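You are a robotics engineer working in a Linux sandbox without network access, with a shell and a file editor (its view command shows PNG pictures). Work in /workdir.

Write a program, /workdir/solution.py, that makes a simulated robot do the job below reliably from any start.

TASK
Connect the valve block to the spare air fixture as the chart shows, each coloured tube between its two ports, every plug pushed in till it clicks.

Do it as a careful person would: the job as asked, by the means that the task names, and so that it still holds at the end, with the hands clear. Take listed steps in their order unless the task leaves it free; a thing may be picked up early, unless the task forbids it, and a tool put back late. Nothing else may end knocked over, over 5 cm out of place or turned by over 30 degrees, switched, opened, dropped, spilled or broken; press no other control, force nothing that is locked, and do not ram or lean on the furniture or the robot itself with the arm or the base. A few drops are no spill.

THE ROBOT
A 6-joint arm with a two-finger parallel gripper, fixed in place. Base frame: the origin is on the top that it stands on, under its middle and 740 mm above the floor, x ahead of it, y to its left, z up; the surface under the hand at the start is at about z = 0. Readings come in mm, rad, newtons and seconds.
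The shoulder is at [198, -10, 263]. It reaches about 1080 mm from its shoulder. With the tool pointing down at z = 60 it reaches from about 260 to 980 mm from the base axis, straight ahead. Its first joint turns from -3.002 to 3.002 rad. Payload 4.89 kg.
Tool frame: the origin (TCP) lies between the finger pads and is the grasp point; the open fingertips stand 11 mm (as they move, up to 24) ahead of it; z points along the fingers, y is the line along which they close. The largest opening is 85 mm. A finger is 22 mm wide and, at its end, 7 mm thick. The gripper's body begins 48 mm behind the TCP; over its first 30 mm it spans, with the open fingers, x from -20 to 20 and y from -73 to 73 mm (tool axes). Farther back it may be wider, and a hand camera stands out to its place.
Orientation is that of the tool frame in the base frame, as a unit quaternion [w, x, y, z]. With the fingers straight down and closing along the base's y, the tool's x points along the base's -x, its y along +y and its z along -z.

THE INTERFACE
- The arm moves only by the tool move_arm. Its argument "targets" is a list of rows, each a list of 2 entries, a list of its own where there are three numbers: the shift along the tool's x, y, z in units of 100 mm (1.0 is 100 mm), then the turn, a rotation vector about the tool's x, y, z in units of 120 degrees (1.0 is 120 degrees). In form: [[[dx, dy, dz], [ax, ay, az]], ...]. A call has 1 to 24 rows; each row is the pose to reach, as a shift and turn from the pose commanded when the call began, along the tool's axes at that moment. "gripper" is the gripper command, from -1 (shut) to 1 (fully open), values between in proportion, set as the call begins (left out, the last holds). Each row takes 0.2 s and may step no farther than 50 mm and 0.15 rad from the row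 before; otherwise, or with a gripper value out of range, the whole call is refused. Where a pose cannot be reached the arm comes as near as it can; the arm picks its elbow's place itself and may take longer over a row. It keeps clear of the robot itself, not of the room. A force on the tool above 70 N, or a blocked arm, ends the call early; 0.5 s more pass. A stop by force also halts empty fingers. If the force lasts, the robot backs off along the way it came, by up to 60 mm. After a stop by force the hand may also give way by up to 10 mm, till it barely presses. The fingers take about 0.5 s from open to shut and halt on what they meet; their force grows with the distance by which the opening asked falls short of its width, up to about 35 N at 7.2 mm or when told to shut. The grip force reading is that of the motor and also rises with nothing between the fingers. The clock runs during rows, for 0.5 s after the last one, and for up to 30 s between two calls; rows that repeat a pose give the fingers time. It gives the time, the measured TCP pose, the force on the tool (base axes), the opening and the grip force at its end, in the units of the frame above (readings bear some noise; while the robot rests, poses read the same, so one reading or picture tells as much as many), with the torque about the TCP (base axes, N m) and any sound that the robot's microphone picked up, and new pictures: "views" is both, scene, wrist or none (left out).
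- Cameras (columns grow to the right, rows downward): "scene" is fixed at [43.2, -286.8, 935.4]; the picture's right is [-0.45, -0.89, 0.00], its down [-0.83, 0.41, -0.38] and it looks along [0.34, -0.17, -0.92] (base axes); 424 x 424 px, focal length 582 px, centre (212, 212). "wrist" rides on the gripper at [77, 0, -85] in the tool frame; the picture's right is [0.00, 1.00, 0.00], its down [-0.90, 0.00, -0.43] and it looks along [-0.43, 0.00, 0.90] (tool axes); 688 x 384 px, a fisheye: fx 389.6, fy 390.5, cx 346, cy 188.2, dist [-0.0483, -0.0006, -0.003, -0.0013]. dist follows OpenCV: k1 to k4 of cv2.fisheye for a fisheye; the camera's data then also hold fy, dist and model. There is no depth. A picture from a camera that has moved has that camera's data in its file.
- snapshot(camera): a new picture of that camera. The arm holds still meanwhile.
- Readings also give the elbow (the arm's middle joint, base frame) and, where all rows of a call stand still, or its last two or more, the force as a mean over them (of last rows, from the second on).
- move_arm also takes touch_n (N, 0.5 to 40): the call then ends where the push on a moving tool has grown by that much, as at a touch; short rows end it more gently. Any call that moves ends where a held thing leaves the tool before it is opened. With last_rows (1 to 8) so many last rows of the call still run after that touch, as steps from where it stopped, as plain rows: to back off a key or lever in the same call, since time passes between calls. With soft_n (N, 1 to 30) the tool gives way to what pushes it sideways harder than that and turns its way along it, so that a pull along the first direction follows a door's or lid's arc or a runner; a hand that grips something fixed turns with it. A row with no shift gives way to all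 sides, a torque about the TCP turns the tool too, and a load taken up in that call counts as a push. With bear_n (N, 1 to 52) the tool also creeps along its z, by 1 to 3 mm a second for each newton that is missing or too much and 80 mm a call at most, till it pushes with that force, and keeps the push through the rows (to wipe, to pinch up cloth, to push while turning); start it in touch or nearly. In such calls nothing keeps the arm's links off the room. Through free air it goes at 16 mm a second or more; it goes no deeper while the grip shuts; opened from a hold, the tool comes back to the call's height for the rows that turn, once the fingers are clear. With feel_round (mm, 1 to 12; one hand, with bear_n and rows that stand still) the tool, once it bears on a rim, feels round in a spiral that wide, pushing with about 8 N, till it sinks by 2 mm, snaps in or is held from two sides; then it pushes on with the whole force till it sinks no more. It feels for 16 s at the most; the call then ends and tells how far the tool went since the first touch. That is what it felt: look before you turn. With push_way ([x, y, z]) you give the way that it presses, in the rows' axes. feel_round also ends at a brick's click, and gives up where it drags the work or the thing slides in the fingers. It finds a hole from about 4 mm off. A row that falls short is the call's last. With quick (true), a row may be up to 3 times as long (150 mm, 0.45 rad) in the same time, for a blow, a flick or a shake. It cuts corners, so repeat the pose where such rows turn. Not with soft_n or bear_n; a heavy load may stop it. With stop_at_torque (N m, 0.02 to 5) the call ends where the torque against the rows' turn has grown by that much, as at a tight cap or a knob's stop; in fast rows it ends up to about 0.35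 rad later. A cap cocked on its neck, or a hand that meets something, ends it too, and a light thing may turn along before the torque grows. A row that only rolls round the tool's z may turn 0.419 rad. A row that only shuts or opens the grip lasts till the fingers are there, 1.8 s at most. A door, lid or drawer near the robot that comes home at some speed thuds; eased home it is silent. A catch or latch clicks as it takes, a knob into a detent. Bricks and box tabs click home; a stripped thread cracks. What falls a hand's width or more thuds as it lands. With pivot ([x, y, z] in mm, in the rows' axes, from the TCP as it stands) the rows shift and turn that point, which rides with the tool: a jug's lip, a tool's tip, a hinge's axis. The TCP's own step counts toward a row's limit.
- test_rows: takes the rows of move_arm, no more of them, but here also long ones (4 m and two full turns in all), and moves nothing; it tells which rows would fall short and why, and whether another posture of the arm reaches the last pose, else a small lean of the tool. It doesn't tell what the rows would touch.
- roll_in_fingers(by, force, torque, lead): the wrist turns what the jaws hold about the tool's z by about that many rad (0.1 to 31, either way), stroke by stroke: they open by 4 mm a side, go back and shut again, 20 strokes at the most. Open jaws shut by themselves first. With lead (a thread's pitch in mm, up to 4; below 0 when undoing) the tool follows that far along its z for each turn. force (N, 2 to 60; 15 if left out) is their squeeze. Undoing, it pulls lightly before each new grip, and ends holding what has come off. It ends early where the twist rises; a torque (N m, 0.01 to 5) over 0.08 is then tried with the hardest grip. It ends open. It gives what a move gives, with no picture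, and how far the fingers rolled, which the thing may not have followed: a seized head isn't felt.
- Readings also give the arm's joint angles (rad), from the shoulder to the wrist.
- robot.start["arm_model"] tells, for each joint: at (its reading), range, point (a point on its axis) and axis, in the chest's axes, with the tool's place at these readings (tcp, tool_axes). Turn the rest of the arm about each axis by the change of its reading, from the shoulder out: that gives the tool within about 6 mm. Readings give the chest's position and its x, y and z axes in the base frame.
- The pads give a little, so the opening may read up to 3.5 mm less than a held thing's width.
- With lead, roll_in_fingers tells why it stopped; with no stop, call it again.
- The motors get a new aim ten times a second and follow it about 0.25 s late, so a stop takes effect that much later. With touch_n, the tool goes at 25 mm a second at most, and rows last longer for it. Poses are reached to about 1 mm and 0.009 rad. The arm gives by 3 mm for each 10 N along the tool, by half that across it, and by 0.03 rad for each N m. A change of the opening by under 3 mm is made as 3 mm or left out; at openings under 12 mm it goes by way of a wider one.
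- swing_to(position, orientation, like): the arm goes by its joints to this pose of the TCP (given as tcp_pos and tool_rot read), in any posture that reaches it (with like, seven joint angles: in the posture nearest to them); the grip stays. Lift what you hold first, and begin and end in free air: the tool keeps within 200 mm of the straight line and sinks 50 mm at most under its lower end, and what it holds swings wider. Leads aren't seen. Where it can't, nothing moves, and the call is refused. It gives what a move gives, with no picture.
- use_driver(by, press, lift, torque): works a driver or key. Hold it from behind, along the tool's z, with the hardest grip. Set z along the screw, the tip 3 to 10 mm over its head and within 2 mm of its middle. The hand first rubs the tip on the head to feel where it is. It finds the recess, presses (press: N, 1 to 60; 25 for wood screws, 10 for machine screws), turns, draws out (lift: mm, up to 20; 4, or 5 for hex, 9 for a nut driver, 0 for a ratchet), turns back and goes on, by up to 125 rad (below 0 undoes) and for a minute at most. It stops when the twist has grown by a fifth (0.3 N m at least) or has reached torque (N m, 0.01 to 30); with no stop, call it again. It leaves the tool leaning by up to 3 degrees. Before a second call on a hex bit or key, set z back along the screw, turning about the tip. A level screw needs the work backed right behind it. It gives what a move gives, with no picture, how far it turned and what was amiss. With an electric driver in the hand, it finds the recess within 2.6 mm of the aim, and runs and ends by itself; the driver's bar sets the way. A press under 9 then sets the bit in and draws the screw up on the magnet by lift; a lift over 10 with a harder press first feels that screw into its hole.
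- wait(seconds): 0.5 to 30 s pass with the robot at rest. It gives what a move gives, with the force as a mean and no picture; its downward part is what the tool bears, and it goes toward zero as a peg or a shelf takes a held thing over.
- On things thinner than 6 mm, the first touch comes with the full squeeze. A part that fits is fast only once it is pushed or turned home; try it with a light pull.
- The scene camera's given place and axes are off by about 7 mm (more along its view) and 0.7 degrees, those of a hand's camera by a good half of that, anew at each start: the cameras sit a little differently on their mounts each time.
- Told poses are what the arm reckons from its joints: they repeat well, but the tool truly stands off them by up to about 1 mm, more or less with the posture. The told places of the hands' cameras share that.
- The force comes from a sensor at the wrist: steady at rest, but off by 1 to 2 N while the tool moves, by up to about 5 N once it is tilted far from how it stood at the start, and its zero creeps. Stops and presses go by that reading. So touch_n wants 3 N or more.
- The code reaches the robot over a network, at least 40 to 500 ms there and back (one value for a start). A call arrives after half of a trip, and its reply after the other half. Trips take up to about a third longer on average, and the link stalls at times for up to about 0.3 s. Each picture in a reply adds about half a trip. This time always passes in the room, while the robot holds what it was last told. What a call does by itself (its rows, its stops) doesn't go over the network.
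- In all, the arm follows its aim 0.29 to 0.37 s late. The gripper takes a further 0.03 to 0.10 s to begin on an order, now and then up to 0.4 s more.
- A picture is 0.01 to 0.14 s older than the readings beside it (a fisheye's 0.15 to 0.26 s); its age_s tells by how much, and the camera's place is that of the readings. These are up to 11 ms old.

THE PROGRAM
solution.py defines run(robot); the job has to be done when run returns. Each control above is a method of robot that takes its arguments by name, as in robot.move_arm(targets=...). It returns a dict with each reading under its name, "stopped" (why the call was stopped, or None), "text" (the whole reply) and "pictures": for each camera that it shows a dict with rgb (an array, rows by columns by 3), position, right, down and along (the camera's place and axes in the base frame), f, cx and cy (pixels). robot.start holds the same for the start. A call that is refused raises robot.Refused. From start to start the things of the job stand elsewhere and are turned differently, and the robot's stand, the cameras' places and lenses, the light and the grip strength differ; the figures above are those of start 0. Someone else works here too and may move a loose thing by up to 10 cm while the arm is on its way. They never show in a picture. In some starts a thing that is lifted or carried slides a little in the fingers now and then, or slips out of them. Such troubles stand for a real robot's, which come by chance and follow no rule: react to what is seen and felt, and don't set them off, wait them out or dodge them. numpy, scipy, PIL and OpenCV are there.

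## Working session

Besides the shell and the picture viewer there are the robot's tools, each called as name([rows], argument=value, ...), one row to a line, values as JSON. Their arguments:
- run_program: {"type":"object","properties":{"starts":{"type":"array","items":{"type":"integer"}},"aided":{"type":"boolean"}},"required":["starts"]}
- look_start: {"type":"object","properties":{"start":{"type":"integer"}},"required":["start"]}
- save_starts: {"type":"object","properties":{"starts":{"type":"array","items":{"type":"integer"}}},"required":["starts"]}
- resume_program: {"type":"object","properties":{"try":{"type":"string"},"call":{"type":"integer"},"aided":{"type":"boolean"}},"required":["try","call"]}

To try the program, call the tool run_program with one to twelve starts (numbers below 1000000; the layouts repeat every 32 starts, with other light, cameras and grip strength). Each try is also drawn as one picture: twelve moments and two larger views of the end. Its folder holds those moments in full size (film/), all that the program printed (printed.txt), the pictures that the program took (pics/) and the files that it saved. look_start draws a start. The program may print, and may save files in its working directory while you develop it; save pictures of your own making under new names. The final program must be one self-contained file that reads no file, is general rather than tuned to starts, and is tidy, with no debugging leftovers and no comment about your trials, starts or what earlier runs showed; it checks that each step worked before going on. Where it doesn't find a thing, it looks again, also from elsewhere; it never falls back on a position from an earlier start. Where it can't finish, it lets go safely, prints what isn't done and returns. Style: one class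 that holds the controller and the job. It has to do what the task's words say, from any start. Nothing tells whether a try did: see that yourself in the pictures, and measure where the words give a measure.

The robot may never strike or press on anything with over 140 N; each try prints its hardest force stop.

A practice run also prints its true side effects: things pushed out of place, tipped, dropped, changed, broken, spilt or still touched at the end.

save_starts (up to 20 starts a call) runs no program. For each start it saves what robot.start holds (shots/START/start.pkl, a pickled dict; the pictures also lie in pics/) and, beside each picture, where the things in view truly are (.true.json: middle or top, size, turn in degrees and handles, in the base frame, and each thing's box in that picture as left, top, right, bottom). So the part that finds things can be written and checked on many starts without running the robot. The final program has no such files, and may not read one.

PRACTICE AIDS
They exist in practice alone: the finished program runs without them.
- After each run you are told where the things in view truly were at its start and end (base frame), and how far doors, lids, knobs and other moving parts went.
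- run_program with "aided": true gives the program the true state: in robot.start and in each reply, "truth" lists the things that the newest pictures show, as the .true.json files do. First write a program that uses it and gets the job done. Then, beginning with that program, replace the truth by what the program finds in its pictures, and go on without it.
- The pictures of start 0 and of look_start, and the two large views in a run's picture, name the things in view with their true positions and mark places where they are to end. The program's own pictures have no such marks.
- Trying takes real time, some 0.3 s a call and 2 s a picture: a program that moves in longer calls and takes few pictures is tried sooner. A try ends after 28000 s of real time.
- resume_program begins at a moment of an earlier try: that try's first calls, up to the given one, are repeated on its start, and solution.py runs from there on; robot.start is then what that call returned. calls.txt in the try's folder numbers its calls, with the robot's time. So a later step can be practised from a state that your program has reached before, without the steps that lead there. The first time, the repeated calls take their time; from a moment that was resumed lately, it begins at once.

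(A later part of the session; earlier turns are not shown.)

```bash
cd /workdir && ls && wc -l main.py && sed -n 1,330p main.py
```

```text
base_exp.py
core.py
dev.py
exp2.py
lib.py
main.py
pics
runs
shots
solution.py
start0
tmp
922 main.py
"""Connects a valve block to an air fixture with five coloured tubes, as the chart behind them shows.

Lengths are in mm and angles in degrees. A hand pose is (position, (azimuth, lean, roll)): the azimuth
points to the side that carries the camera, and a positive lean tips the hand's body to that side.
A plug is (x, y, z, azimuth, dip): the middle of its sleeve and the way in which its tip points.
"""
from itertools import cycle, product
from types import SimpleNamespace

import cv2
import numpy as np
from scipy import ndimage
from scipy.optimize import least_squares, linear_sum_assignment
from scipy.spatial.transform import Rotation

UP = np.array([0.0, 0.0, 1.0])
FLIP = np.diag([1.0, -1.0, -1.0])
CAMERA_AT = np.array([77.0, 0.0, -85.0])
CAMERA_AIM = np.array([-0.35, 0.0, 0.937])
SAFE_Z = 230.0
# Stretched arm, its sideways offset, the link between the first two wrist joints, wrist to grasp point.
ARM_LENGTH, ARM_OFFSET, WRIST_LINK, HAND_LENGTH = 805.0, 134.0, 100.0, 242.0
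# Far corner of the robot's own stand, and the bearing beyond which the arm comes near the mast on it.
STAND, MAST_BEARING = np.array([155.0, 215.0, 102.0]), -80.0

FIXTURE, VALVE = 0, 1
PITCH = 36.0
PORT_Z = 54.0
SEATED_DEPTH = 13.0
# For each fixture port, from straight ahead: where the free end of its tube is laid, and how the hand is turned to plug it.
SIDES, HAND_TURNS = (52.0, 56.0, 66.0, -52.0, -42.0), (15.0, 20.0, 50.0, -18.0, -15.0)
# Block, from and to across its row of ports, half length, height.
BOXES = ((FIXTURE, -101, 18, 100, 11), (FIXTURE, -91, -47, 85, 32), (FIXTURE, -30, 18, 90, 37),
         (VALVE, -33, 61, 115, 10), (VALVE, -33, 18, 94, 41), (VALVE, 18, 60, 82, 41))
PLUG_ROWS = ((FIXTURE, -8, 8, 80, 80), (VALVE, -8, 8, 80, 84))
CHART_FOOT, CHART_RUN, CHART_TOP, CHART_HALF = 134.0, 146.0, 265.0, 215.0

COLOURS = ('red', 'blue', 'yellow', 'black', 'white')
HUES = {'red': (1.0, -0.13), 'blue': (-0.57, 0.43), 'yellow': (0.13, -0.95)}
SLEEVE = 28.0
# Stem, body and tube of a plug: from and to behind the tip, radius.
PLUG_PARTS = ((0.0, 14.0, 2.5), (14.0, 38.7, 6.5), (38.0, 99.0, 3.0))
# Spots on and round a plug that tell it from other things: behind the tip, beside the axis, their worth where they can't be told.
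PROBES = {'sleeve': ((22, 26, 30, 34), (-4.3, 4.3), 0.5), 'beside sleeve': ((20, 25, 30, 35), (-9.5, 9.5), 0.2),
          'tube': ((45, 49, 53, 57, 61), (0.0,), 0.7), 'beside tube': ((44, 49, 54), (-6.5, 6.5), 0.1),
          'nut': ((16.5,), (-3.0, 0.0, 3.0), 0.7), 'beside stem': ((4, 9), (-6.0, 6.0), 0.1), 'ahead': ((-6, -11, -16), (0.0,), 0.15)}


def unit(v):
    return v / np.linalg.norm(v, axis=-1, keepdims=True)


def ramp(x, low, high):
    return np.clip((x - low) / (high - low), 0.0, 1.0)


def pointing(azimuth, dip=0.0):
    a, e = np.radians(azimuth), np.radians(dip)
    return np.stack(np.broadcast_arrays(np.cos(a) * np.cos(e), np.sin(a) * np.cos(e), -np.sin(e)), -1)


def bearing(v):
    return float(np.degrees(np.arctan2(v[1], v[0])))


def nearest_turn(angle, to):
    return to + (angle - to + 180.0) % 360.0 - 180.0


def within_wrist_range(azimuth, place):
    return nearest_turn(azimuth, bearing(place) + 165.0)


def frame(angles):
    return Rotation.from_euler('ZYX', angles, degrees=True).as_matrix() @ FLIP


def angles_of(rot):
    return Rotation.from_matrix(rot @ FLIP).as_euler('ZYX', degrees=True)


def at_height(place, z):
    return np.array([place[0], place[1], z])


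def level_grid(centre, half, cell):
    g = np.arange(-int(half / cell), int(half / cell) + 1) * cell
    return np.stack(np.broadcast_arrays(centre[0] + g[None, :], centre[1] + g[:, None], centre[2]), -1)


def view_of(target, azimuth, lean, distance):
    angles = np.array([within_wrist_range(azimuth, target), lean, 0.0])
    return target - frame(angles) @ (CAMERA_AT + distance * CAMERA_AIM), angles


class TubeFitter:
    def __init__(self, robot):
        self.robot = robot
        self.now = robot.start
        self.shoulder = self.now['chest position'] + np.dot(self.now['arm_model']['point'][0], self.now['chest axes'])
        self.mount = np.zeros(6)
        self.ports = None
        self.ahead = 0.0
        self.chart_side = None
        self.held = None
        self.last_seen = {}
        self.taken_from = {}
        self.missed = []
        self.seated = set()

    # ---- moving the arm

    @property
    def pos(self):
        return np.array(self.now['tcp_pos'], float)

    @property
    def rot(self):
        return Rotation.from_quat(np.roll(self.now['tool_rot'], -1)).as_matrix()

    @property
    def angles(self):
        angles, joints = angles_of(self.rot), np.degrees(self.now['joint angles'])
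        angles[0] = nearest_turn(angles[0], 180.0 + joints[0] - joints[6])
        return angles

    def too_far(self, pose):
        axis = frame(pose[1])[:, 2]
        wrist = pose[0] - HAND_LENGTH * axis - self.shoulder
        hinge = pointing(bearing(wrist) + np.degrees(np.arccos(min(ARM_OFFSET / np.hypot(*wrist[:2]), 1.0))))
        return np.linalg.norm(wrist - ARM_OFFSET * hinge - WRIST_LINK * unit(np.cross(axis, hinge))) > ARM_LENGTH

    def drawn_in(self, pose):
        inward = -4.0 * pointing(bearing(pose[0] - self.shoulder))
        nearer = ((pose[0] + k * inward, pose[1]) for k in range(80))
        return next((other for other in nearer if not self.too_far(other)), pose)

    def between(self, stops, step, turn):
        """Poses in short steps through the stops, drawn in towards the shoulder where the arm is too short."""
        poses, (p0, a0) = [], (self.pos, self.angles)
        for p1, a1 in map(self.drawn_in, stops):
            count = int(max(np.linalg.norm(p1 - p0) / step, np.abs(a1 - a0).sum() / turn)) + 1
            poses += [(p0 + (p1 - p0) * t, a0 + (a1 - a0) * t) for t in np.arange(1, count + 1) / count]
            p0, a0 = p1, a1
        return [self.drawn_in(pose) for pose in poses]

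    def rows(self, poses):
        here, rot, turn, rows = self.pos, self.rot, np.zeros(3), []
        for place, angles in poses:
            short = Rotation.from_matrix(rot.T @ frame(angles)).as_rotvec(degrees=True)
            long = short - 360.0 * unit(short + 1e-9)
            turn = short if np.linalg.norm(short - turn) < np.linalg.norm(long - turn) else long
            rows.append([(rot.T @ (place - here) / 100.0).tolist(), (turn / 120.0).tolist()])
        return rows

    def reachable(self, stops):
        paths = (self.between(stops, 4.0 * turn, turn) for turn in (25.0, 45.0, 90.0))
        try:
            return 'fall short' not in self.robot.test_rows(targets=self.rows(next((p for p in paths if len(p) <= 24), [])))['text']
        except self.robot.Refused:
            return False

    def move(self, stops, step=34.0, turn=7.0, rest=0, opening=None, **options):
        """Goes through the stops in straight lines; False where that was cut short."""
        poses = self.between(stops, step, turn)
        poses += poses[-1:] * rest
        if opening is not None:
            options['gripper'] = min(opening / 42.5 - 1.0, 1.0)
        while poses:
            self.now = self.robot.move_arm(targets=self.rows(poses[:24]), **options)
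            poses = poses[24:]
            if self.now['stopped'] or 'out of reach' in self.now['text']:
                return False
        return True

    def grip(self, opening):
        self.move([(self.pos, self.angles)], rest=1, opening=opening)

    def way_up(self):
        """Clear of everything on the table, with the hand nearly upright."""
        if self.pos[2] > SAFE_Z - 15.0 and np.abs(self.angles[1:]).max() < 20.0:
            return []
        return [(at_height(self.pos, max(self.pos[2], SAFE_Z)), self.angles * [1.0, 0.3, 0.0])]

    def leave_mast(self):
        """Turns the arm as a whole away from the mast, since it can't fold beside it, and rises."""
        offset = self.pos - self.shoulder
        turns = np.linspace(0.0, max(MAST_BEARING - bearing(offset), 0.0), 4)[1:]
        stops = [(self.shoulder + Rotation.from_euler('z', turn, degrees=True).apply(offset), self.angles + [turn, 0.0, 0.0]) for turn in turns]
        self.move(stops + [(at_height(stops[-1][0], max(self.pos[2], 330.0)), stops[-1][1])], opening=85.0)

    def let_go(self):
        """Opens a little, draws the fingers off the tube and rises."""
        self.grip(21.0)
        self.move([(self.pos - 35.0 * self.rot[:, 2], self.angles)], step=15.0)
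        self.move(self.way_up())

    # ---- the room round the blocks

    def beside(self, block, across, along, z):
        return at_height(self.ports[block, 2] + across * pointing(self.ahead) + along * pointing(self.ahead + 90.0), z)

    def room_for(self, pose, opening):
        """The least distance between the hand in this pose and the table, the stand, the blocks or the chart."""
        half = opening / 2.0
        fingers = [(x, side * y, z, 0.0) for x in (-11, 11) for side in (-1, 1)
                   for y, z in ((6.5, 24), (half + 7, 24), (half + 9, 5), (half + 16, -12))]
        knuckles = [(0, side * y, z, 16) for side in (-1, 1) for y, z in ((half + 22, -28), (55, -58))]
        body = [(0, 0, -70, 32), (77, 0, -85, 26), (0, 0, -115, 42), (0, 0, -165, 50), (0, 0, -215, 55), (0, 0, -260, 58)]
        balls = np.array(fingers + knuckles + body, float)
        points = pose[0] + balls[:, :3] @ frame(pose[1]).T
        local = (points - self.ports[:, 2, None] * [1, 1, 0]) @ np.array([pointing(self.ahead), pointing(self.ahead + 90.0), UP]).T
        gaps = [points[:, 2], np.linalg.norm(np.maximum(np.abs(points) - STAND, 0.0), axis=1) - 22.0]
        for block, near, far, length, top in BOXES + PLUG_ROWS:
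            u, v, z = local[block].T
            gaps.append(np.linalg.norm(np.maximum([near - u, u - far, np.abs(v) - length, z - top], 0.0), axis=0) - 1.0)
        u, v, z = local[VALVE].T
        front = ((CHART_FOOT - u) * CHART_TOP + z * CHART_RUN) / np.hypot(CHART_RUN, CHART_TOP)
        aside = -1.0 if self.chart_side is None else np.abs(v - self.chart_side) - CHART_HALF
        gaps.append(np.maximum(np.maximum(front, z - CHART_TOP), aside) - 6.0)
        return float((np.min(gaps, 0) - balls[:, 3]).min())

    # ---- cameras

    def camera(self, picture, mount=None):
        mount = self.mount if mount is None else mount
        axes = np.array([picture['right'], picture['down'], picture['along']], float)
        if picture.get('model') != 'fisheye':
            return np.asarray(picture['position'], float), axes
        turn = Rotation.from_rotvec(mount[3:], degrees=True).as_matrix()
        return picture['position'] + mount[:3] @ axes, turn.T @ axes

    def project(self, picture, points, mount=None):
        place, axes = self.camera(picture, mount)
        c = (points - place) @ axes.T
        if picture.get('model') == 'fisheye':
            side = np.maximum(np.hypot(c[..., 0], c[..., 1]), 1e-9)
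            theta = np.arctan2(side, c[..., 2])
            scale = theta * np.polyval(np.r_[picture['dist'][::-1], 1.0], theta ** 2) / side
        else:
            scale = 1.0 / np.maximum(c[..., 2], 1e-3)
        pixels = np.stack([picture['cx'] + picture['f'] * c[..., 0] * scale,
                           picture['cy'] + picture.get('fy', picture['f']) * c[..., 1] * scale], -1)
        pixels[c[..., 2] < 10.0] = -99.0
        return pixels

    def sample(self, picture, image, points):
        pixels = self.project(picture, points).astype(np.float32).reshape(-1, points.shape[-2], 2)
        return cv2.remap(image, pixels, None, cv2.INTER_LINEAR).reshape(points.shape[:-1] + image.shape[2:])

    def snap(self):
        picture = dict(self.robot.snapshot(camera='wrist')['pictures']['wrist'])
        picture['hand'] = (self.pos, self.rot, self.now['finger_gap'])
        return picture

    def snap_from(self, pose):
        """A picture from this pose, or None where the hand can't get there."""
        return self.snap() if self.move(self.way_up() + [pose], rest=1, opening=85.0) else None

    def look(self, spot, azimuth, distance):
        """Three pictures of a spot from above, spread across the given azimuth."""
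        spreads = ((-170, 0, 170), (-250, -85, 85), (-85, 85, 250), (-250, -125, 0), (0, 125, 250))
        for turn, spread, tilt in product((0.0, 180.0, 25.0, -25.0), spreads, (0.0, 15.0, -15.0, 30.0)):
            rot = Rotation.from_rotvec(tilt * pointing(bearing(spot) - 90.0), degrees=True).as_matrix() @ frame((azimuth + turn, -12.0, 0.0))
            place, angles = spot - rot @ (CAMERA_AT + distance * CAMERA_AIM), angles_of(rot)
            place[2], angles[0] = max(place[2], SAFE_Z), within_wrist_range(angles[0], spot)
            poses = [(place + shift * pointing(azimuth + turn + 90.0), angles) for shift in spread]
            poses = min(poses, poses[::-1], key=lambda row: np.linalg.norm(row[0][0] - self.pos))
            if all(not self.too_far(pose) and self.room_for(pose, 85.0) > 10.0 for pose in poses) and self.reachable(self.way_up() + poses):
                return [picture for picture in map(self.snap_from, poses) if picture is not None]
        return []

    @staticmethod
    def colours(picture):
        """How much each pixel has each tube's colour, and how much it differs from the mat."""
        tone = np.log(cv2.GaussianBlur(picture['rgb'].astype(np.float32), (0, 0), 0.6) + 8.0)
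        hue, light = tone[..., [0, 2]] - tone[..., 1:2], tone.mean(2)
        mat = (hue.sum(2) < -0.25) & (np.abs(hue[..., 0] - hue[..., 1]) < 0.35) & (light > 3.8)
        mat |= mat.sum() < 500
        hue = hue - np.median(hue[mat], axis=0)
        off = np.linalg.norm(hue, axis=2)
        bare = (mat & (off < 0.07)).astype(np.float32)
        light = light - ((cv2.GaussianBlur(light * bare, (0, 0), 14) + 0.02 * np.median(light[mat]))
                         / (cv2.GaussianBlur(bare, (0, 0), 14) + 0.02))
        tint = hue - np.float32([0.19, 0.15])
        strength = np.linalg.norm(tint, axis=2)
        own = {'black': ramp(strength, 0.4, 0.28) * ramp(light, -0.25, -0.7),
               'white': ramp(strength, 0.2, 0.1) * ramp(light, -0.35, 0.0)}
        for colour, ideal in HUES.items():
            along = tint @ unit(np.float32(ideal))
            own[colour] = ramp(along / np.linalg.norm(ideal), 0.2, 0.65) * ramp(along / (strength + 1e-3), 0.7, 0.88)
        return own, np.maximum(ramp(off, 0.08, 0.17), ramp(light, -0.45, -0.8))

    def fixed_things(self, picture):
        """Which pixels show the blocks or the chart."""
        place, axes = self.camera(picture)
        height, width = picture['rgb'].shape[:2]
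        rows, cols = np.mgrid[0.5:height:2, 0.5:width:2]
        flat = np.dstack([(cols - picture['cx']) / picture['f'], (rows - picture['cy']) / picture['fy']]) + 1e-9
        theta = np.linspace(0.0, 1.5, 100)
        angle = np.interp(np.linalg.norm(flat, axis=2, keepdims=True), theta * np.polyval(np.r_[picture['dist'][::-1], 1.0], theta ** 2), theta)
        rays = np.dstack([unit(flat) * np.sin(angle), np.cos(angle)]) @ axes
        level = np.array([pointing(self.ahead), pointing(self.ahead + 90.0), UP])
        slope = unit(CHART_RUN * level[0] + CHART_TOP * UP)
        solids = [(self.beside(block, 0.0, 0.0, 0.0), level, (near, -length, 0.0), (far, length, top)) for block, near, far, length, top in BOXES]
        solids.append((self.beside(VALVE, CHART_FOOT, self.chart_side, 0.0), np.array([slope, level[1], np.cross(slope, level[1])]),
                       (0.0, -CHART_HALF, -3.0), (np.hypot(CHART_RUN, CHART_TOP), CHART_HALF, 3.0)))
        hit = np.zeros(rows.shape, bool)
        for origin, sides, low, high in solids:
            ends = (np.array([low, high]) + [[-1.5], [1.5]] - sides @ (place - origin))[..., None, None] / np.tensordot(sides, rays, (1, 2))
            hit |= ends.min(0).max(0).clip(0.0) < ends.max(0).min(0)
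        return hit.repeat(2, 0).repeat(2, 1)[:height, :width]

    def maps(self, picture):
        """For each colour an image of four layers: has that colour, can be told by it, is a loose thing, has the mat behind it."""
        if 'maps' not in picture:
            own, thing = self.colours(picture)
            pos, rot, gap = picture['hand']
            reach = 24.0 - 13.0 * (gap / 85.0) ** 2.3
            (left, top), (right, _) = self.project(picture, pos + np.array([[11, -gap / 2, reach], [11, gap / 2, reach]]) @ rot.T)
            rows, cols = np.indices(thing.shape)
            past_fingers = (rows < top - 6) | ((cols > left + 6) & (cols < right - 6))
            free = past_fingers & ~self.fixed_things(picture)
            told = {colour: past_fingers if colour in HUES else free for colour in COLOURS}
            picture['maps'] = {colour: np.dstack([own[colour] * told[colour], told[colour], thing * free, free]).astype(np.float32)
                               for colour in COLOURS}
        return picture['maps']

    def gather(self, picture, colour, points):
        return self.sample(picture, self.maps(picture)[colour], points)
```

```bash
cd /workdir && sed -n 330,640p main.py
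```

```text
        return self.sample(picture, self.maps(picture)[colour], points)

    # ---- finding the ports and reading the chart

    def find_rows(self, picture):
        """Two parallel rows of five blue collars, roughly, or None."""
        place, axes = self.camera(picture)
        if axes[2, 2] > -0.1:
            return None
        cell = 1.5
        grid = level_grid(place + axes[2] * (PORT_Z - place[2]) / axes[2, 2], 450.0, cell)
        tone = np.log(picture['rgb'].astype(np.float32) + 12.0)
        blue = tone[..., 2] - 0.5 * (tone[..., 0] + tone[..., 1])
        top = self.sample(picture, blue - np.median(blue) - 0.1, grid).clip(0.0, 0.5)
        radius = np.linalg.norm(level_grid(np.zeros(3), 16.0, cell), axis=-1)
        ring, halo = (radius > 3.5) & (radius < 7.5), (radius > 11.0) & (radius < 16.0)
        kernel = (ring / ring.sum() - 2.5 * halo / halo.sum()).astype(np.float32)
        score = cv2.GaussianBlur(cv2.filter2D(top, -1, kernel), (0, 0), 1.0)
        peaks = (score == ndimage.maximum_filter(score, 9)) & (score > 0.03)
        spots, weights = grid[peaks], np.minimum(score[peaks], 0.2)
        lines = []
        for i, j in zip(*np.triu_indices(len(spots), 1)):
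            if abs(np.linalg.norm(spots[i] - spots[j]) - 4 * PITCH) < 14.0:
                line = np.linspace(spots[i], spots[j], 5)
                misses = np.linalg.norm(line[:, None] - spots[None], axis=2)
                hits = misses.min(1) < 4.0
                if hits.sum() >= 4:
                    lines.append((weights[misses.argmin(1)][hits].sum(), line))
        best, pair = 0.0, None
        for i, j in zip(*np.triu_indices(len(lines), 1)):
            (wa, a), (wb, b) = lines[i], lines[j]
            along, offset = unit(a[4] - a[0]), b[2] - a[2]
            parallel = along @ unit(b[4] - b[0])
            if abs(parallel) > 0.9 and abs(along @ offset) < 60.0 and 60.0 < np.linalg.norm(offset) < 200.0 and wa + wb > best:
                best, pair = wa + wb, np.array([a, b if parallel > 0 else b[::-1]])
        return pair

    def bore_pixel(self, picture, port, search):
        """Where the picture shows the middle of the bore next to this place, or None."""
        cell = 0.4
        rgb = self.sample(picture, picture['rgb'].astype(np.float32), level_grid(port, search + 6.4, cell))
        radius = np.linalg.norm(level_grid(np.zeros(3), 6.4, cell), axis=-1)
        collar = np.clip(radius - 2.8, 0.0, 1.0).astype(np.float32)
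        mask = (radius < 6.2).astype(np.float32)
        score = np.nan_to_num(cv2.matchTemplate(rgb[..., 2], collar, cv2.TM_CCOEFF_NORMED, mask=mask), posinf=0, neginf=0)
        blue = cv2.matchTemplate(rgb[..., 2] - rgb[..., 0], collar * mask / (collar * mask).sum(), cv2.TM_CCORR)
        row, col = np.unravel_index(np.argmax(score * (blue > 0.5 * blue.max())), score.shape)
        if score[row, col] < 0.8 or blue[row, col] < 10.0 or min(row, col) < 1 or max(row, col) > len(score) - 2:
            return None
        shift = [0.5 * (a - c) / min(a - 2 * b + c, -1e-9)
                 for a, b, c in (score[row, col - 1:col + 2], score[row - 1:row + 2, col])]
        offset = (np.array([col, row]) + shift - (len(score) - 1) / 2) * cell
        return self.project(picture, port + np.r_[offset, 0.0])

    def calibrate(self, pictures, rows):
        """Fits the ten ports together with the camera's seat on the hand; None where the fit is poor."""
        ports, mount = rows.reshape(-1, 3), self.mount
        for search in (16.0, 3.0):
            seen = []
            for picture in pictures:
                pixels = [self.bore_pixel(picture, port, search) for port in ports]
                found = [i for i, pixel in enumerate(pixels) if pixel is not None]
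                if found:
                    seen.append((picture, found, np.array([pixels[i] for i in found])))

            def misfit(x):
                where = x[6:].reshape(-1, 3)
                parts = [(self.project(picture, where[found], x[:6]) - pixels).ravel() for picture, found, pixels in seen]
                even = np.diff(where.reshape(2, 5, 3), 2, axis=1).ravel()
                return np.concatenate(parts + [2.0 * even, x[:3] / 12.0, x[3:6] / 1.2])

            fit = least_squares(misfit, np.r_[self.mount, ports.ravel()], loss='soft_l1', f_scale=0.5)
            self.mount, ports = fit.x[:6], fit.x[6:].reshape(-1, 3)
        count = sum(len(found) for _, found, _ in seen)
        if count < 30 or np.median(np.abs(fit.fun[:2 * count])) > 0.5:
            self.mount = mount
            return None
        return ports.reshape(2, 5, 3)

    def survey(self):
        """Finds the ports. The valve block has the higher row; ports count from the left as seen from the fixture."""
        self.leave_mast()
        rows = self.find_rows(self.robot.start['pictures']['scene'])
        below = at_height(self.pos, PORT_Z)
        spots = [] if rows is None else [rows.mean((0, 1))] * 2
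        spots += [below + [x, y, 0.0] for x in (170.0, 0.0, 340.0) for y in (0.0, 170.0, -170.0)]
        for spot in spots:
            first = self.snap_from(view_of(spot, 180.0, -22.0, 370.0))
            rows = None if first is None else self.find_rows(first)
            if rows is None:
                continue
            views = ((235, 5, 215), (180, 25, 230), (135, -30, 230), (90, 0, 260), (20, -15, 250))
            pictures = [first] + [self.snap_from(view_of(rows.mean((0, 1)), *view)) for view in views]
            ports = self.calibrate([picture for picture in pictures if picture is not None], rows)
            if ports is not None:
                ports = ports[np.argsort(ports[..., 2].mean(1))]
                along = (ports[:, 0] - ports[:, 4]).sum(0)
                self.ports = ports if np.cross(ports[VALVE, 2] - ports[FIXTURE, 2], along)[2] > 0 else ports[:, ::-1]
                self.ahead = bearing((self.ports[:, 0] - self.ports[:, 4]).sum(0)) - 90.0
                return True
        return False

    def chart_in(self, picture):
        """Reads which colour leaves each place on the chart's two dark bands: {colour: (fixture port, valve port)} or None."""
        slope, left = unit(CHART_RUN * pointing(self.ahead) + CHART_TOP * UP), pointing(self.ahead + 90.0)
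        ups, sides = np.mgrid[-60.0:360.0, 420.0:-420.0:-1.0]
        points = self.beside(VALVE, CHART_FOOT, 0.0, 0.0) + ups[..., None] * slope + sides[..., None] * left
        flat = {colour: self.sample(picture, image.astype(np.float32), points) for colour, image in self.colours(picture)[0].items()}
        dark = cv2.morphologyEx((flat['black'] > 0.4).astype(np.uint8), cv2.MORPH_CLOSE, np.ones((1, 25), np.uint8))
        dark = cv2.morphologyEx(dark, cv2.MORPH_OPEN, np.ones((9, 101), np.uint8))
        labels, count = ndimage.label(dark)
        bands = [np.argwhere(labels == label) for label in range(1, count + 1)]
        bands = sorted((band for band in bands if 280 < np.ptp(band[:, 1]) < 480 and np.ptp(band[:, 0]) < 110), key=lambda band: band[:, 0].mean())
        if len(bands) != 2:
            return None
        slots = []
        for band, inward in zip(bands, (1, -1)):
            shares = np.zeros((5, 5))
            for slot in range(5):
                col = int(band[:, 1].min() + (0.1 + 0.2 * slot) * np.ptp(band[:, 1]))
                row = inward * (inward * band[np.abs(band[:, 1] - col) < 25, 0]).max() + inward * 10
                shares[:4, slot] = [flat[colour][row - 3:row + 4, col - 12:col + 13].mean() for colour in COLOURS[:4]]
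            order = linear_sum_assignment(-shares)[1]
            if shares[range(4), order[:4]].min() < 0.25:
                return None
            slots.append(order)
        self.chart_side = float(sides[0, (bands[0][:, 1].min() + bands[0][:, 1].max()) // 2])
        return {colour: (int(f), int(v)) for colour, f, v in zip(COLOURS, *slots)}

    def read_chart(self):
        for along, (lean, distance) in product((-40.0, 80.0, -160.0), ((22.0, 420.0), (10.0, 380.0))):
            target = self.beside(VALVE, CHART_FOOT + 0.6 * CHART_RUN, along, 0.6 * CHART_TOP)
            picture = self.snap_from(view_of(target, self.ahead + 180.0, lean, distance))
            chart = None if picture is None else self.chart_in(picture)
            if chart:
                return chart
        return None

    # ---- finding plugs

    def facing(self, picture, plug, back, side):
        """Points on the plane through the plug's axis that faces the camera."""
        way = pointing(plug[..., 3], plug[..., 4])
        across = unit(np.cross(way, plug[..., :3] - self.camera(picture)[0]))
        return plug[..., None, :3] + way[..., None, :] * (SLEEVE - back[:, None]) + across[..., None, :] * side[:, None]

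    def likeness(self, pictures, colour, plug):
        """From 0 to 1, how well the pictures show a plug of this colour there; takes many plugs at once."""
        spots = [(name, s, w) for name, (backs, sides, _) in PROBES.items() for s in backs for w in sides]
        names, back, side = (np.array(column) for column in zip(*spots))
        total, count = 0.0, 0.0
        for picture in pictures:
            got, part = self.gather(picture, colour, self.facing(picture, plug, back, side)), {}
            for name, (_, _, unknown) in PROBES.items():
                shown, told = np.moveaxis(got[..., names == name, :].mean(-2), -1, 0)[2 * (name == 'nut'):][:2]
                doubt = 0.5 * (1.0 - told)
                part[name] = (shown + doubt * unknown) / (told + doubt)
            score = ((part['sleeve'] - part['beside sleeve']).clip(0) * (part['tube'] - part['beside tube']).clip(0) ** 0.5
                     * (1 - part['beside stem']) * (1 - 0.7 * part['ahead']) * (0.5 + 0.5 * part['nut']))
            weight = ramp(got[..., names == 'sleeve', 1].mean(-1), 0.4, 0.8)
            total, count = total + score * weight, count + weight
        return total / np.maximum(count, 1.7)

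    def fit_plug(self, pictures, colour, plug, lying=False):
        """Moves a plug till its outline matches the pictures."""
        back, side = (g.ravel() for g in np.meshgrid(np.arange(5.0, 56.0), np.arange(-10.0, 10.1)))
        for blur in (1.0, 0.5):
            views = []
            for picture in pictures:
                points, place = self.facing(picture, plug, back, side), self.camera(picture)[0]
                own, told, thing, free = self.gather(picture, colour, points).T
                views.append((place, unit(points - place), np.where(back > 23, own, thing), np.where(back > 23, told > 0.99, 0.5 * (free > 0.99))))

            def misfit(x):
                way, parts = pointing(*x[3:]), []
                for place, rays, shown, weight in views:
                    origin, cos = place - x[:3] - SLEEVE * way, -rays @ way
                    nearest = origin + rays * ((-(origin @ way) * cos - rays @ origin) / (1.0001 - cos ** 2))[:, None]
                    s, sin = -nearest @ way, np.sqrt(1.0001 - cos ** 2)
                    w = np.sqrt(np.maximum((nearest ** 2).sum(1) - s ** 2, 0.0))
                    outside = np.min([np.maximum(w - r, (np.abs(s - (a + b) / 2) - (b - a) / 2) * sin
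                                                 - np.sqrt(np.maximum(r * r - w * w, 0.0)) * np.abs(cos))
                                      for a, b, r in PLUG_PARTS], 0)
                    parts.append(weight * (0.5 - 0.5 * np.tanh(0.5 * outside / blur) - shown))
                return np.concatenate(parts + [[50.0 * lying * (x[2] - 6.2), 20.0 * lying * x[4]], 0.02 * (x - plug)])

            plug = least_squares(misfit, plug, x_scale=[1, 1, 1, 3, 3], max_nfev=15).x
        if not lying and (plug[2] < 5.0 or (plug[2] < 7.5 and abs(plug[4]) < 6.0)):
            return self.fit_plug(pictures, colour, plug, lying=True)
        floating = plug[2] - SLEEVE * np.sin(np.radians(plug[4])) - 2.5 * np.cos(np.radians(plug[4]))
        if plug[4] > 12.0 and -6.0 < floating < 2.5:
            plug[2] -= floating
        return plug

    def find_plugs(self, pictures, colour, centre, half, top):
        """The plugs of this colour in a square round the centre, up to a height; the clearest first."""
        if len(pictures) < 2:
            return []
        cell = 2.0
        radius = np.linalg.norm(level_grid(np.zeros(3), 16.0, cell), axis=-1)
        rim, halo = (radius > 2.5) & (radius < 6.0), (radius > 11.0) & (radius < 16.5)
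        kernel = (rim / rim.sum() - halo / halo.sum()).astype(np.float32)
        grids = np.array([level_grid(at_height(centre, z), half, cell) for z in np.arange(6.5, top, 6.0)])
        layers = (sum(self.gather(picture, colour, grid) for picture in pictures) for grid in grids)
        blobs = np.array([cv2.filter2D((got[..., 0] / np.maximum(got[..., 1], 2.0)) ** 2, -1, kernel) for got in layers])
        peaks = (blobs == ndimage.maximum_filter(blobs, (3, 5, 5))) & (blobs > 0.15)
        turns = np.array(list(product(np.arange(0.0, 360.0, 10.0), np.arange(-15.0, min(top, 80.0), 15.0))))
        guesses = []
        for spot in grids[peaks][np.argsort(-blobs[peaks])[:60]]:
            plugs = np.vstack([np.c_[spot + slide * pointing(*turns.T), turns] for slide in (-4.0, 0.0, 4.0)])
            scores = self.likeness(pictures, colour, plugs)
            guesses.append((scores.max(), plugs[scores.argmax()]))
        tried, found = [], []
        for score, guess in sorted(guesses, key=lambda guess: -guess[0])[:8]:
            if score > 0.12 and all(np.linalg.norm(guess[:3] - other[:3]) > 12.0 for other in tried):
                plug = self.fit_plug(pictures, colour, guess, lying=top < 15.0)
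                tried += [guess, plug]
                found.append((self.likeness(pictures, colour, plug), plug))
        plugs = []
        for score, plug in sorted(found, key=lambda fit: -fit[0]):
            if score > 0.35 and abs(plug[4]) < 80.0 and all(np.linalg.norm(plug[:3] - other[:3]) > 12.0 for other in plugs):
                plugs.append(plug)
        return plugs

    def measure(self, colour, plug):
        """Looks at a plug from both its sides: (plug, pictures), or None where it isn't there any more."""
        pictures = self.look(plug[:3], plug[3], 315.0)
        plugs = self.find_plugs(pictures, colour, plug[:3], 40.0, plug[2] + 25.0)
        return (plugs[0], pictures) if plugs else None

    # ---- taking hold

    def clutter(self, pictures, pose, opening):
        """How much of the room that the fingers need shows as taken in every picture."""
        cells = np.array(list(product((-11, -4, 4, 11), np.linspace(9.5, opening / 2 + 7.5, 4), (23, 16, 9, 2))))
        points = pose[0] + np.vstack([cells, cells * [1, -1, 1]]) @ frame(pose[1]).T
        points[:, 2] = np.maximum(points[:, 2], 3.0)
        layers = np.array([self.gather(picture, 'red', points) for picture in pictures])
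        return float((layers[..., 2] + 1.0 - layers[..., 1]).min(0).sum())

    def approach(self, pose):
        """The way down to a grasp, ending where the plug is about to pass between the fingers."""
        place, angles = pose
        across = frame(angles)[:, 1]
        hover = place + 25.0 * unit(UP - across[2] * across)
        return self.way_up() + [(at_height(hover, max(SAFE_Z, place[2] + 90.0)), angles * [1.0, 0.5, 0.5]),
                                (hover + 45.0 * UP, angles), (hover, angles)]

    def plan_grasp(self, plug, pictures, slants, tied=False):
        """The freest grasp in reach, or None. The slant lies between fingers and plug; below 0 the camera is on the tube's side."""
        options, skews = [], (0.0, 12.0, -12.0, 22.0) if tied else (0.0,)
        missed = [grasp.kind for grasp in self.missed if np.linalg.norm(grasp.plug[:3] - plug[:3]) < 15.0]
        for (rank, slant), spin, skew, opening, depth in product(enumerate(slants), (0, 15, -15, 30, -30), skews, (24.0, 19.0), (10.0, 7.5, 5.3)):
            sin, cos = np.sin(np.radians(slant)), np.cos(np.radians(slant))
            inward = min(11.0, depth / max(abs(cos), 1e-6) / 2.0)
            sleeve = np.array([(inward - 11.0) * np.sign(sin * cos), 0.0, 24.0 - (depth - inward * abs(cos)) / abs(sin)])
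            azimuth = nearest_turn(plug[3], self.ahead) + skew
            way, unspun = pointing(azimuth, plug[4]), self.attitude(slant, azimuth, plug[4])
            rot = Rotation.from_rotvec(spin * way, degrees=True).as_matrix() @ frame(unspun)
            place, angles = plug[:3] - rot @ sleeve, angles_of(rot)
            angles[0] = within_wrist_range(angles[0], place)
            if (tied and abs(angles[0] - unspun[0]) > 180.0) or (skew and opening < 24.0):
                continue
            if all(not self.too_far(pose) and self.room_for(pose, opening) > 0.5 for pose in self.approach((place, angles))[-2:] + [(place, angles)]):
                clutter = self.clutter(pictures, (place, angles), opening)
                cost = clutter + 0.8 * rank + abs(spin) / 20.0 + abs(skew) / 10.0 + (10.0 - depth) / 4.0 + (24.0 - opening) / 8.0
                cost += sum(2.0 + 2.0 * (kind == (slant, spin, skew)) for kind in missed)
                options.append(SimpleNamespace(cost=cost, clutter=clutter, plug=plug, slant=slant, kind=(slant, spin, skew), opening=opening,
                                               depth=depth, pose=(place, angles), tip=plug[:3] + SLEEVE * way))
        beyond_reach = set()
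        for grasp in sorted(options, key=lambda grasp: grasp.cost):
            if grasp.kind not in beyond_reach and self.reachable(self.approach(grasp.pose) + [grasp.pose]):
                return grasp
            beyond_reach.add(grasp.kind)
        return None

    def holding(self):
        return 10.0 < self.now['finger_gap'] < 16.0

    def still_there(self, colour, plug):
        picture = self.snap()
        back, side = (g.ravel() for g in np.meshgrid(*PROBES['sleeve'][:2]))
        own, told = self.gather(picture, colour, self.facing(picture, plug, back, side)).sum(0)[:2]
        return own >= 0.25 * told

    def take(self, colour, grasp):
        """Checks that the plug is still there, comes down on it and shuts; the hand is up again where that fails."""
        way = self.approach(grasp.pose)
        if self.move(way, rest=1, opening=grasp.opening) and self.still_there(colour, grasp.plug):
            self.move([grasp.pose], step=4.0, rest=1, touch_n=10.0)
            if np.linalg.norm(self.pos - grasp.pose[0]) < grasp.depth - 3.0:
                self.grip(0.0)
                if self.holding():
                    self.held = SimpleNamespace(slant=grasp.slant, tip=self.rot.T @ (grasp.tip - self.pos) * [1, 0, 1])
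                    return True
                self.grip(grasp.opening)
            self.move(way[-1:], step=10.0)
        self.missed.append(grasp)
        self.move(self.way_up())
        return False

    @staticmethod
    def attitude(slant, azimuth, dip):
        lean = dip + abs(slant) - 90.0
        return np.array([azimuth, lean, 0.0] if slant > 0 else [azimuth + 180.0, -lean, 0.0])

    @property
    def tip(self):
        return self.pos + self.rot @ self.held.tip

    @property
```

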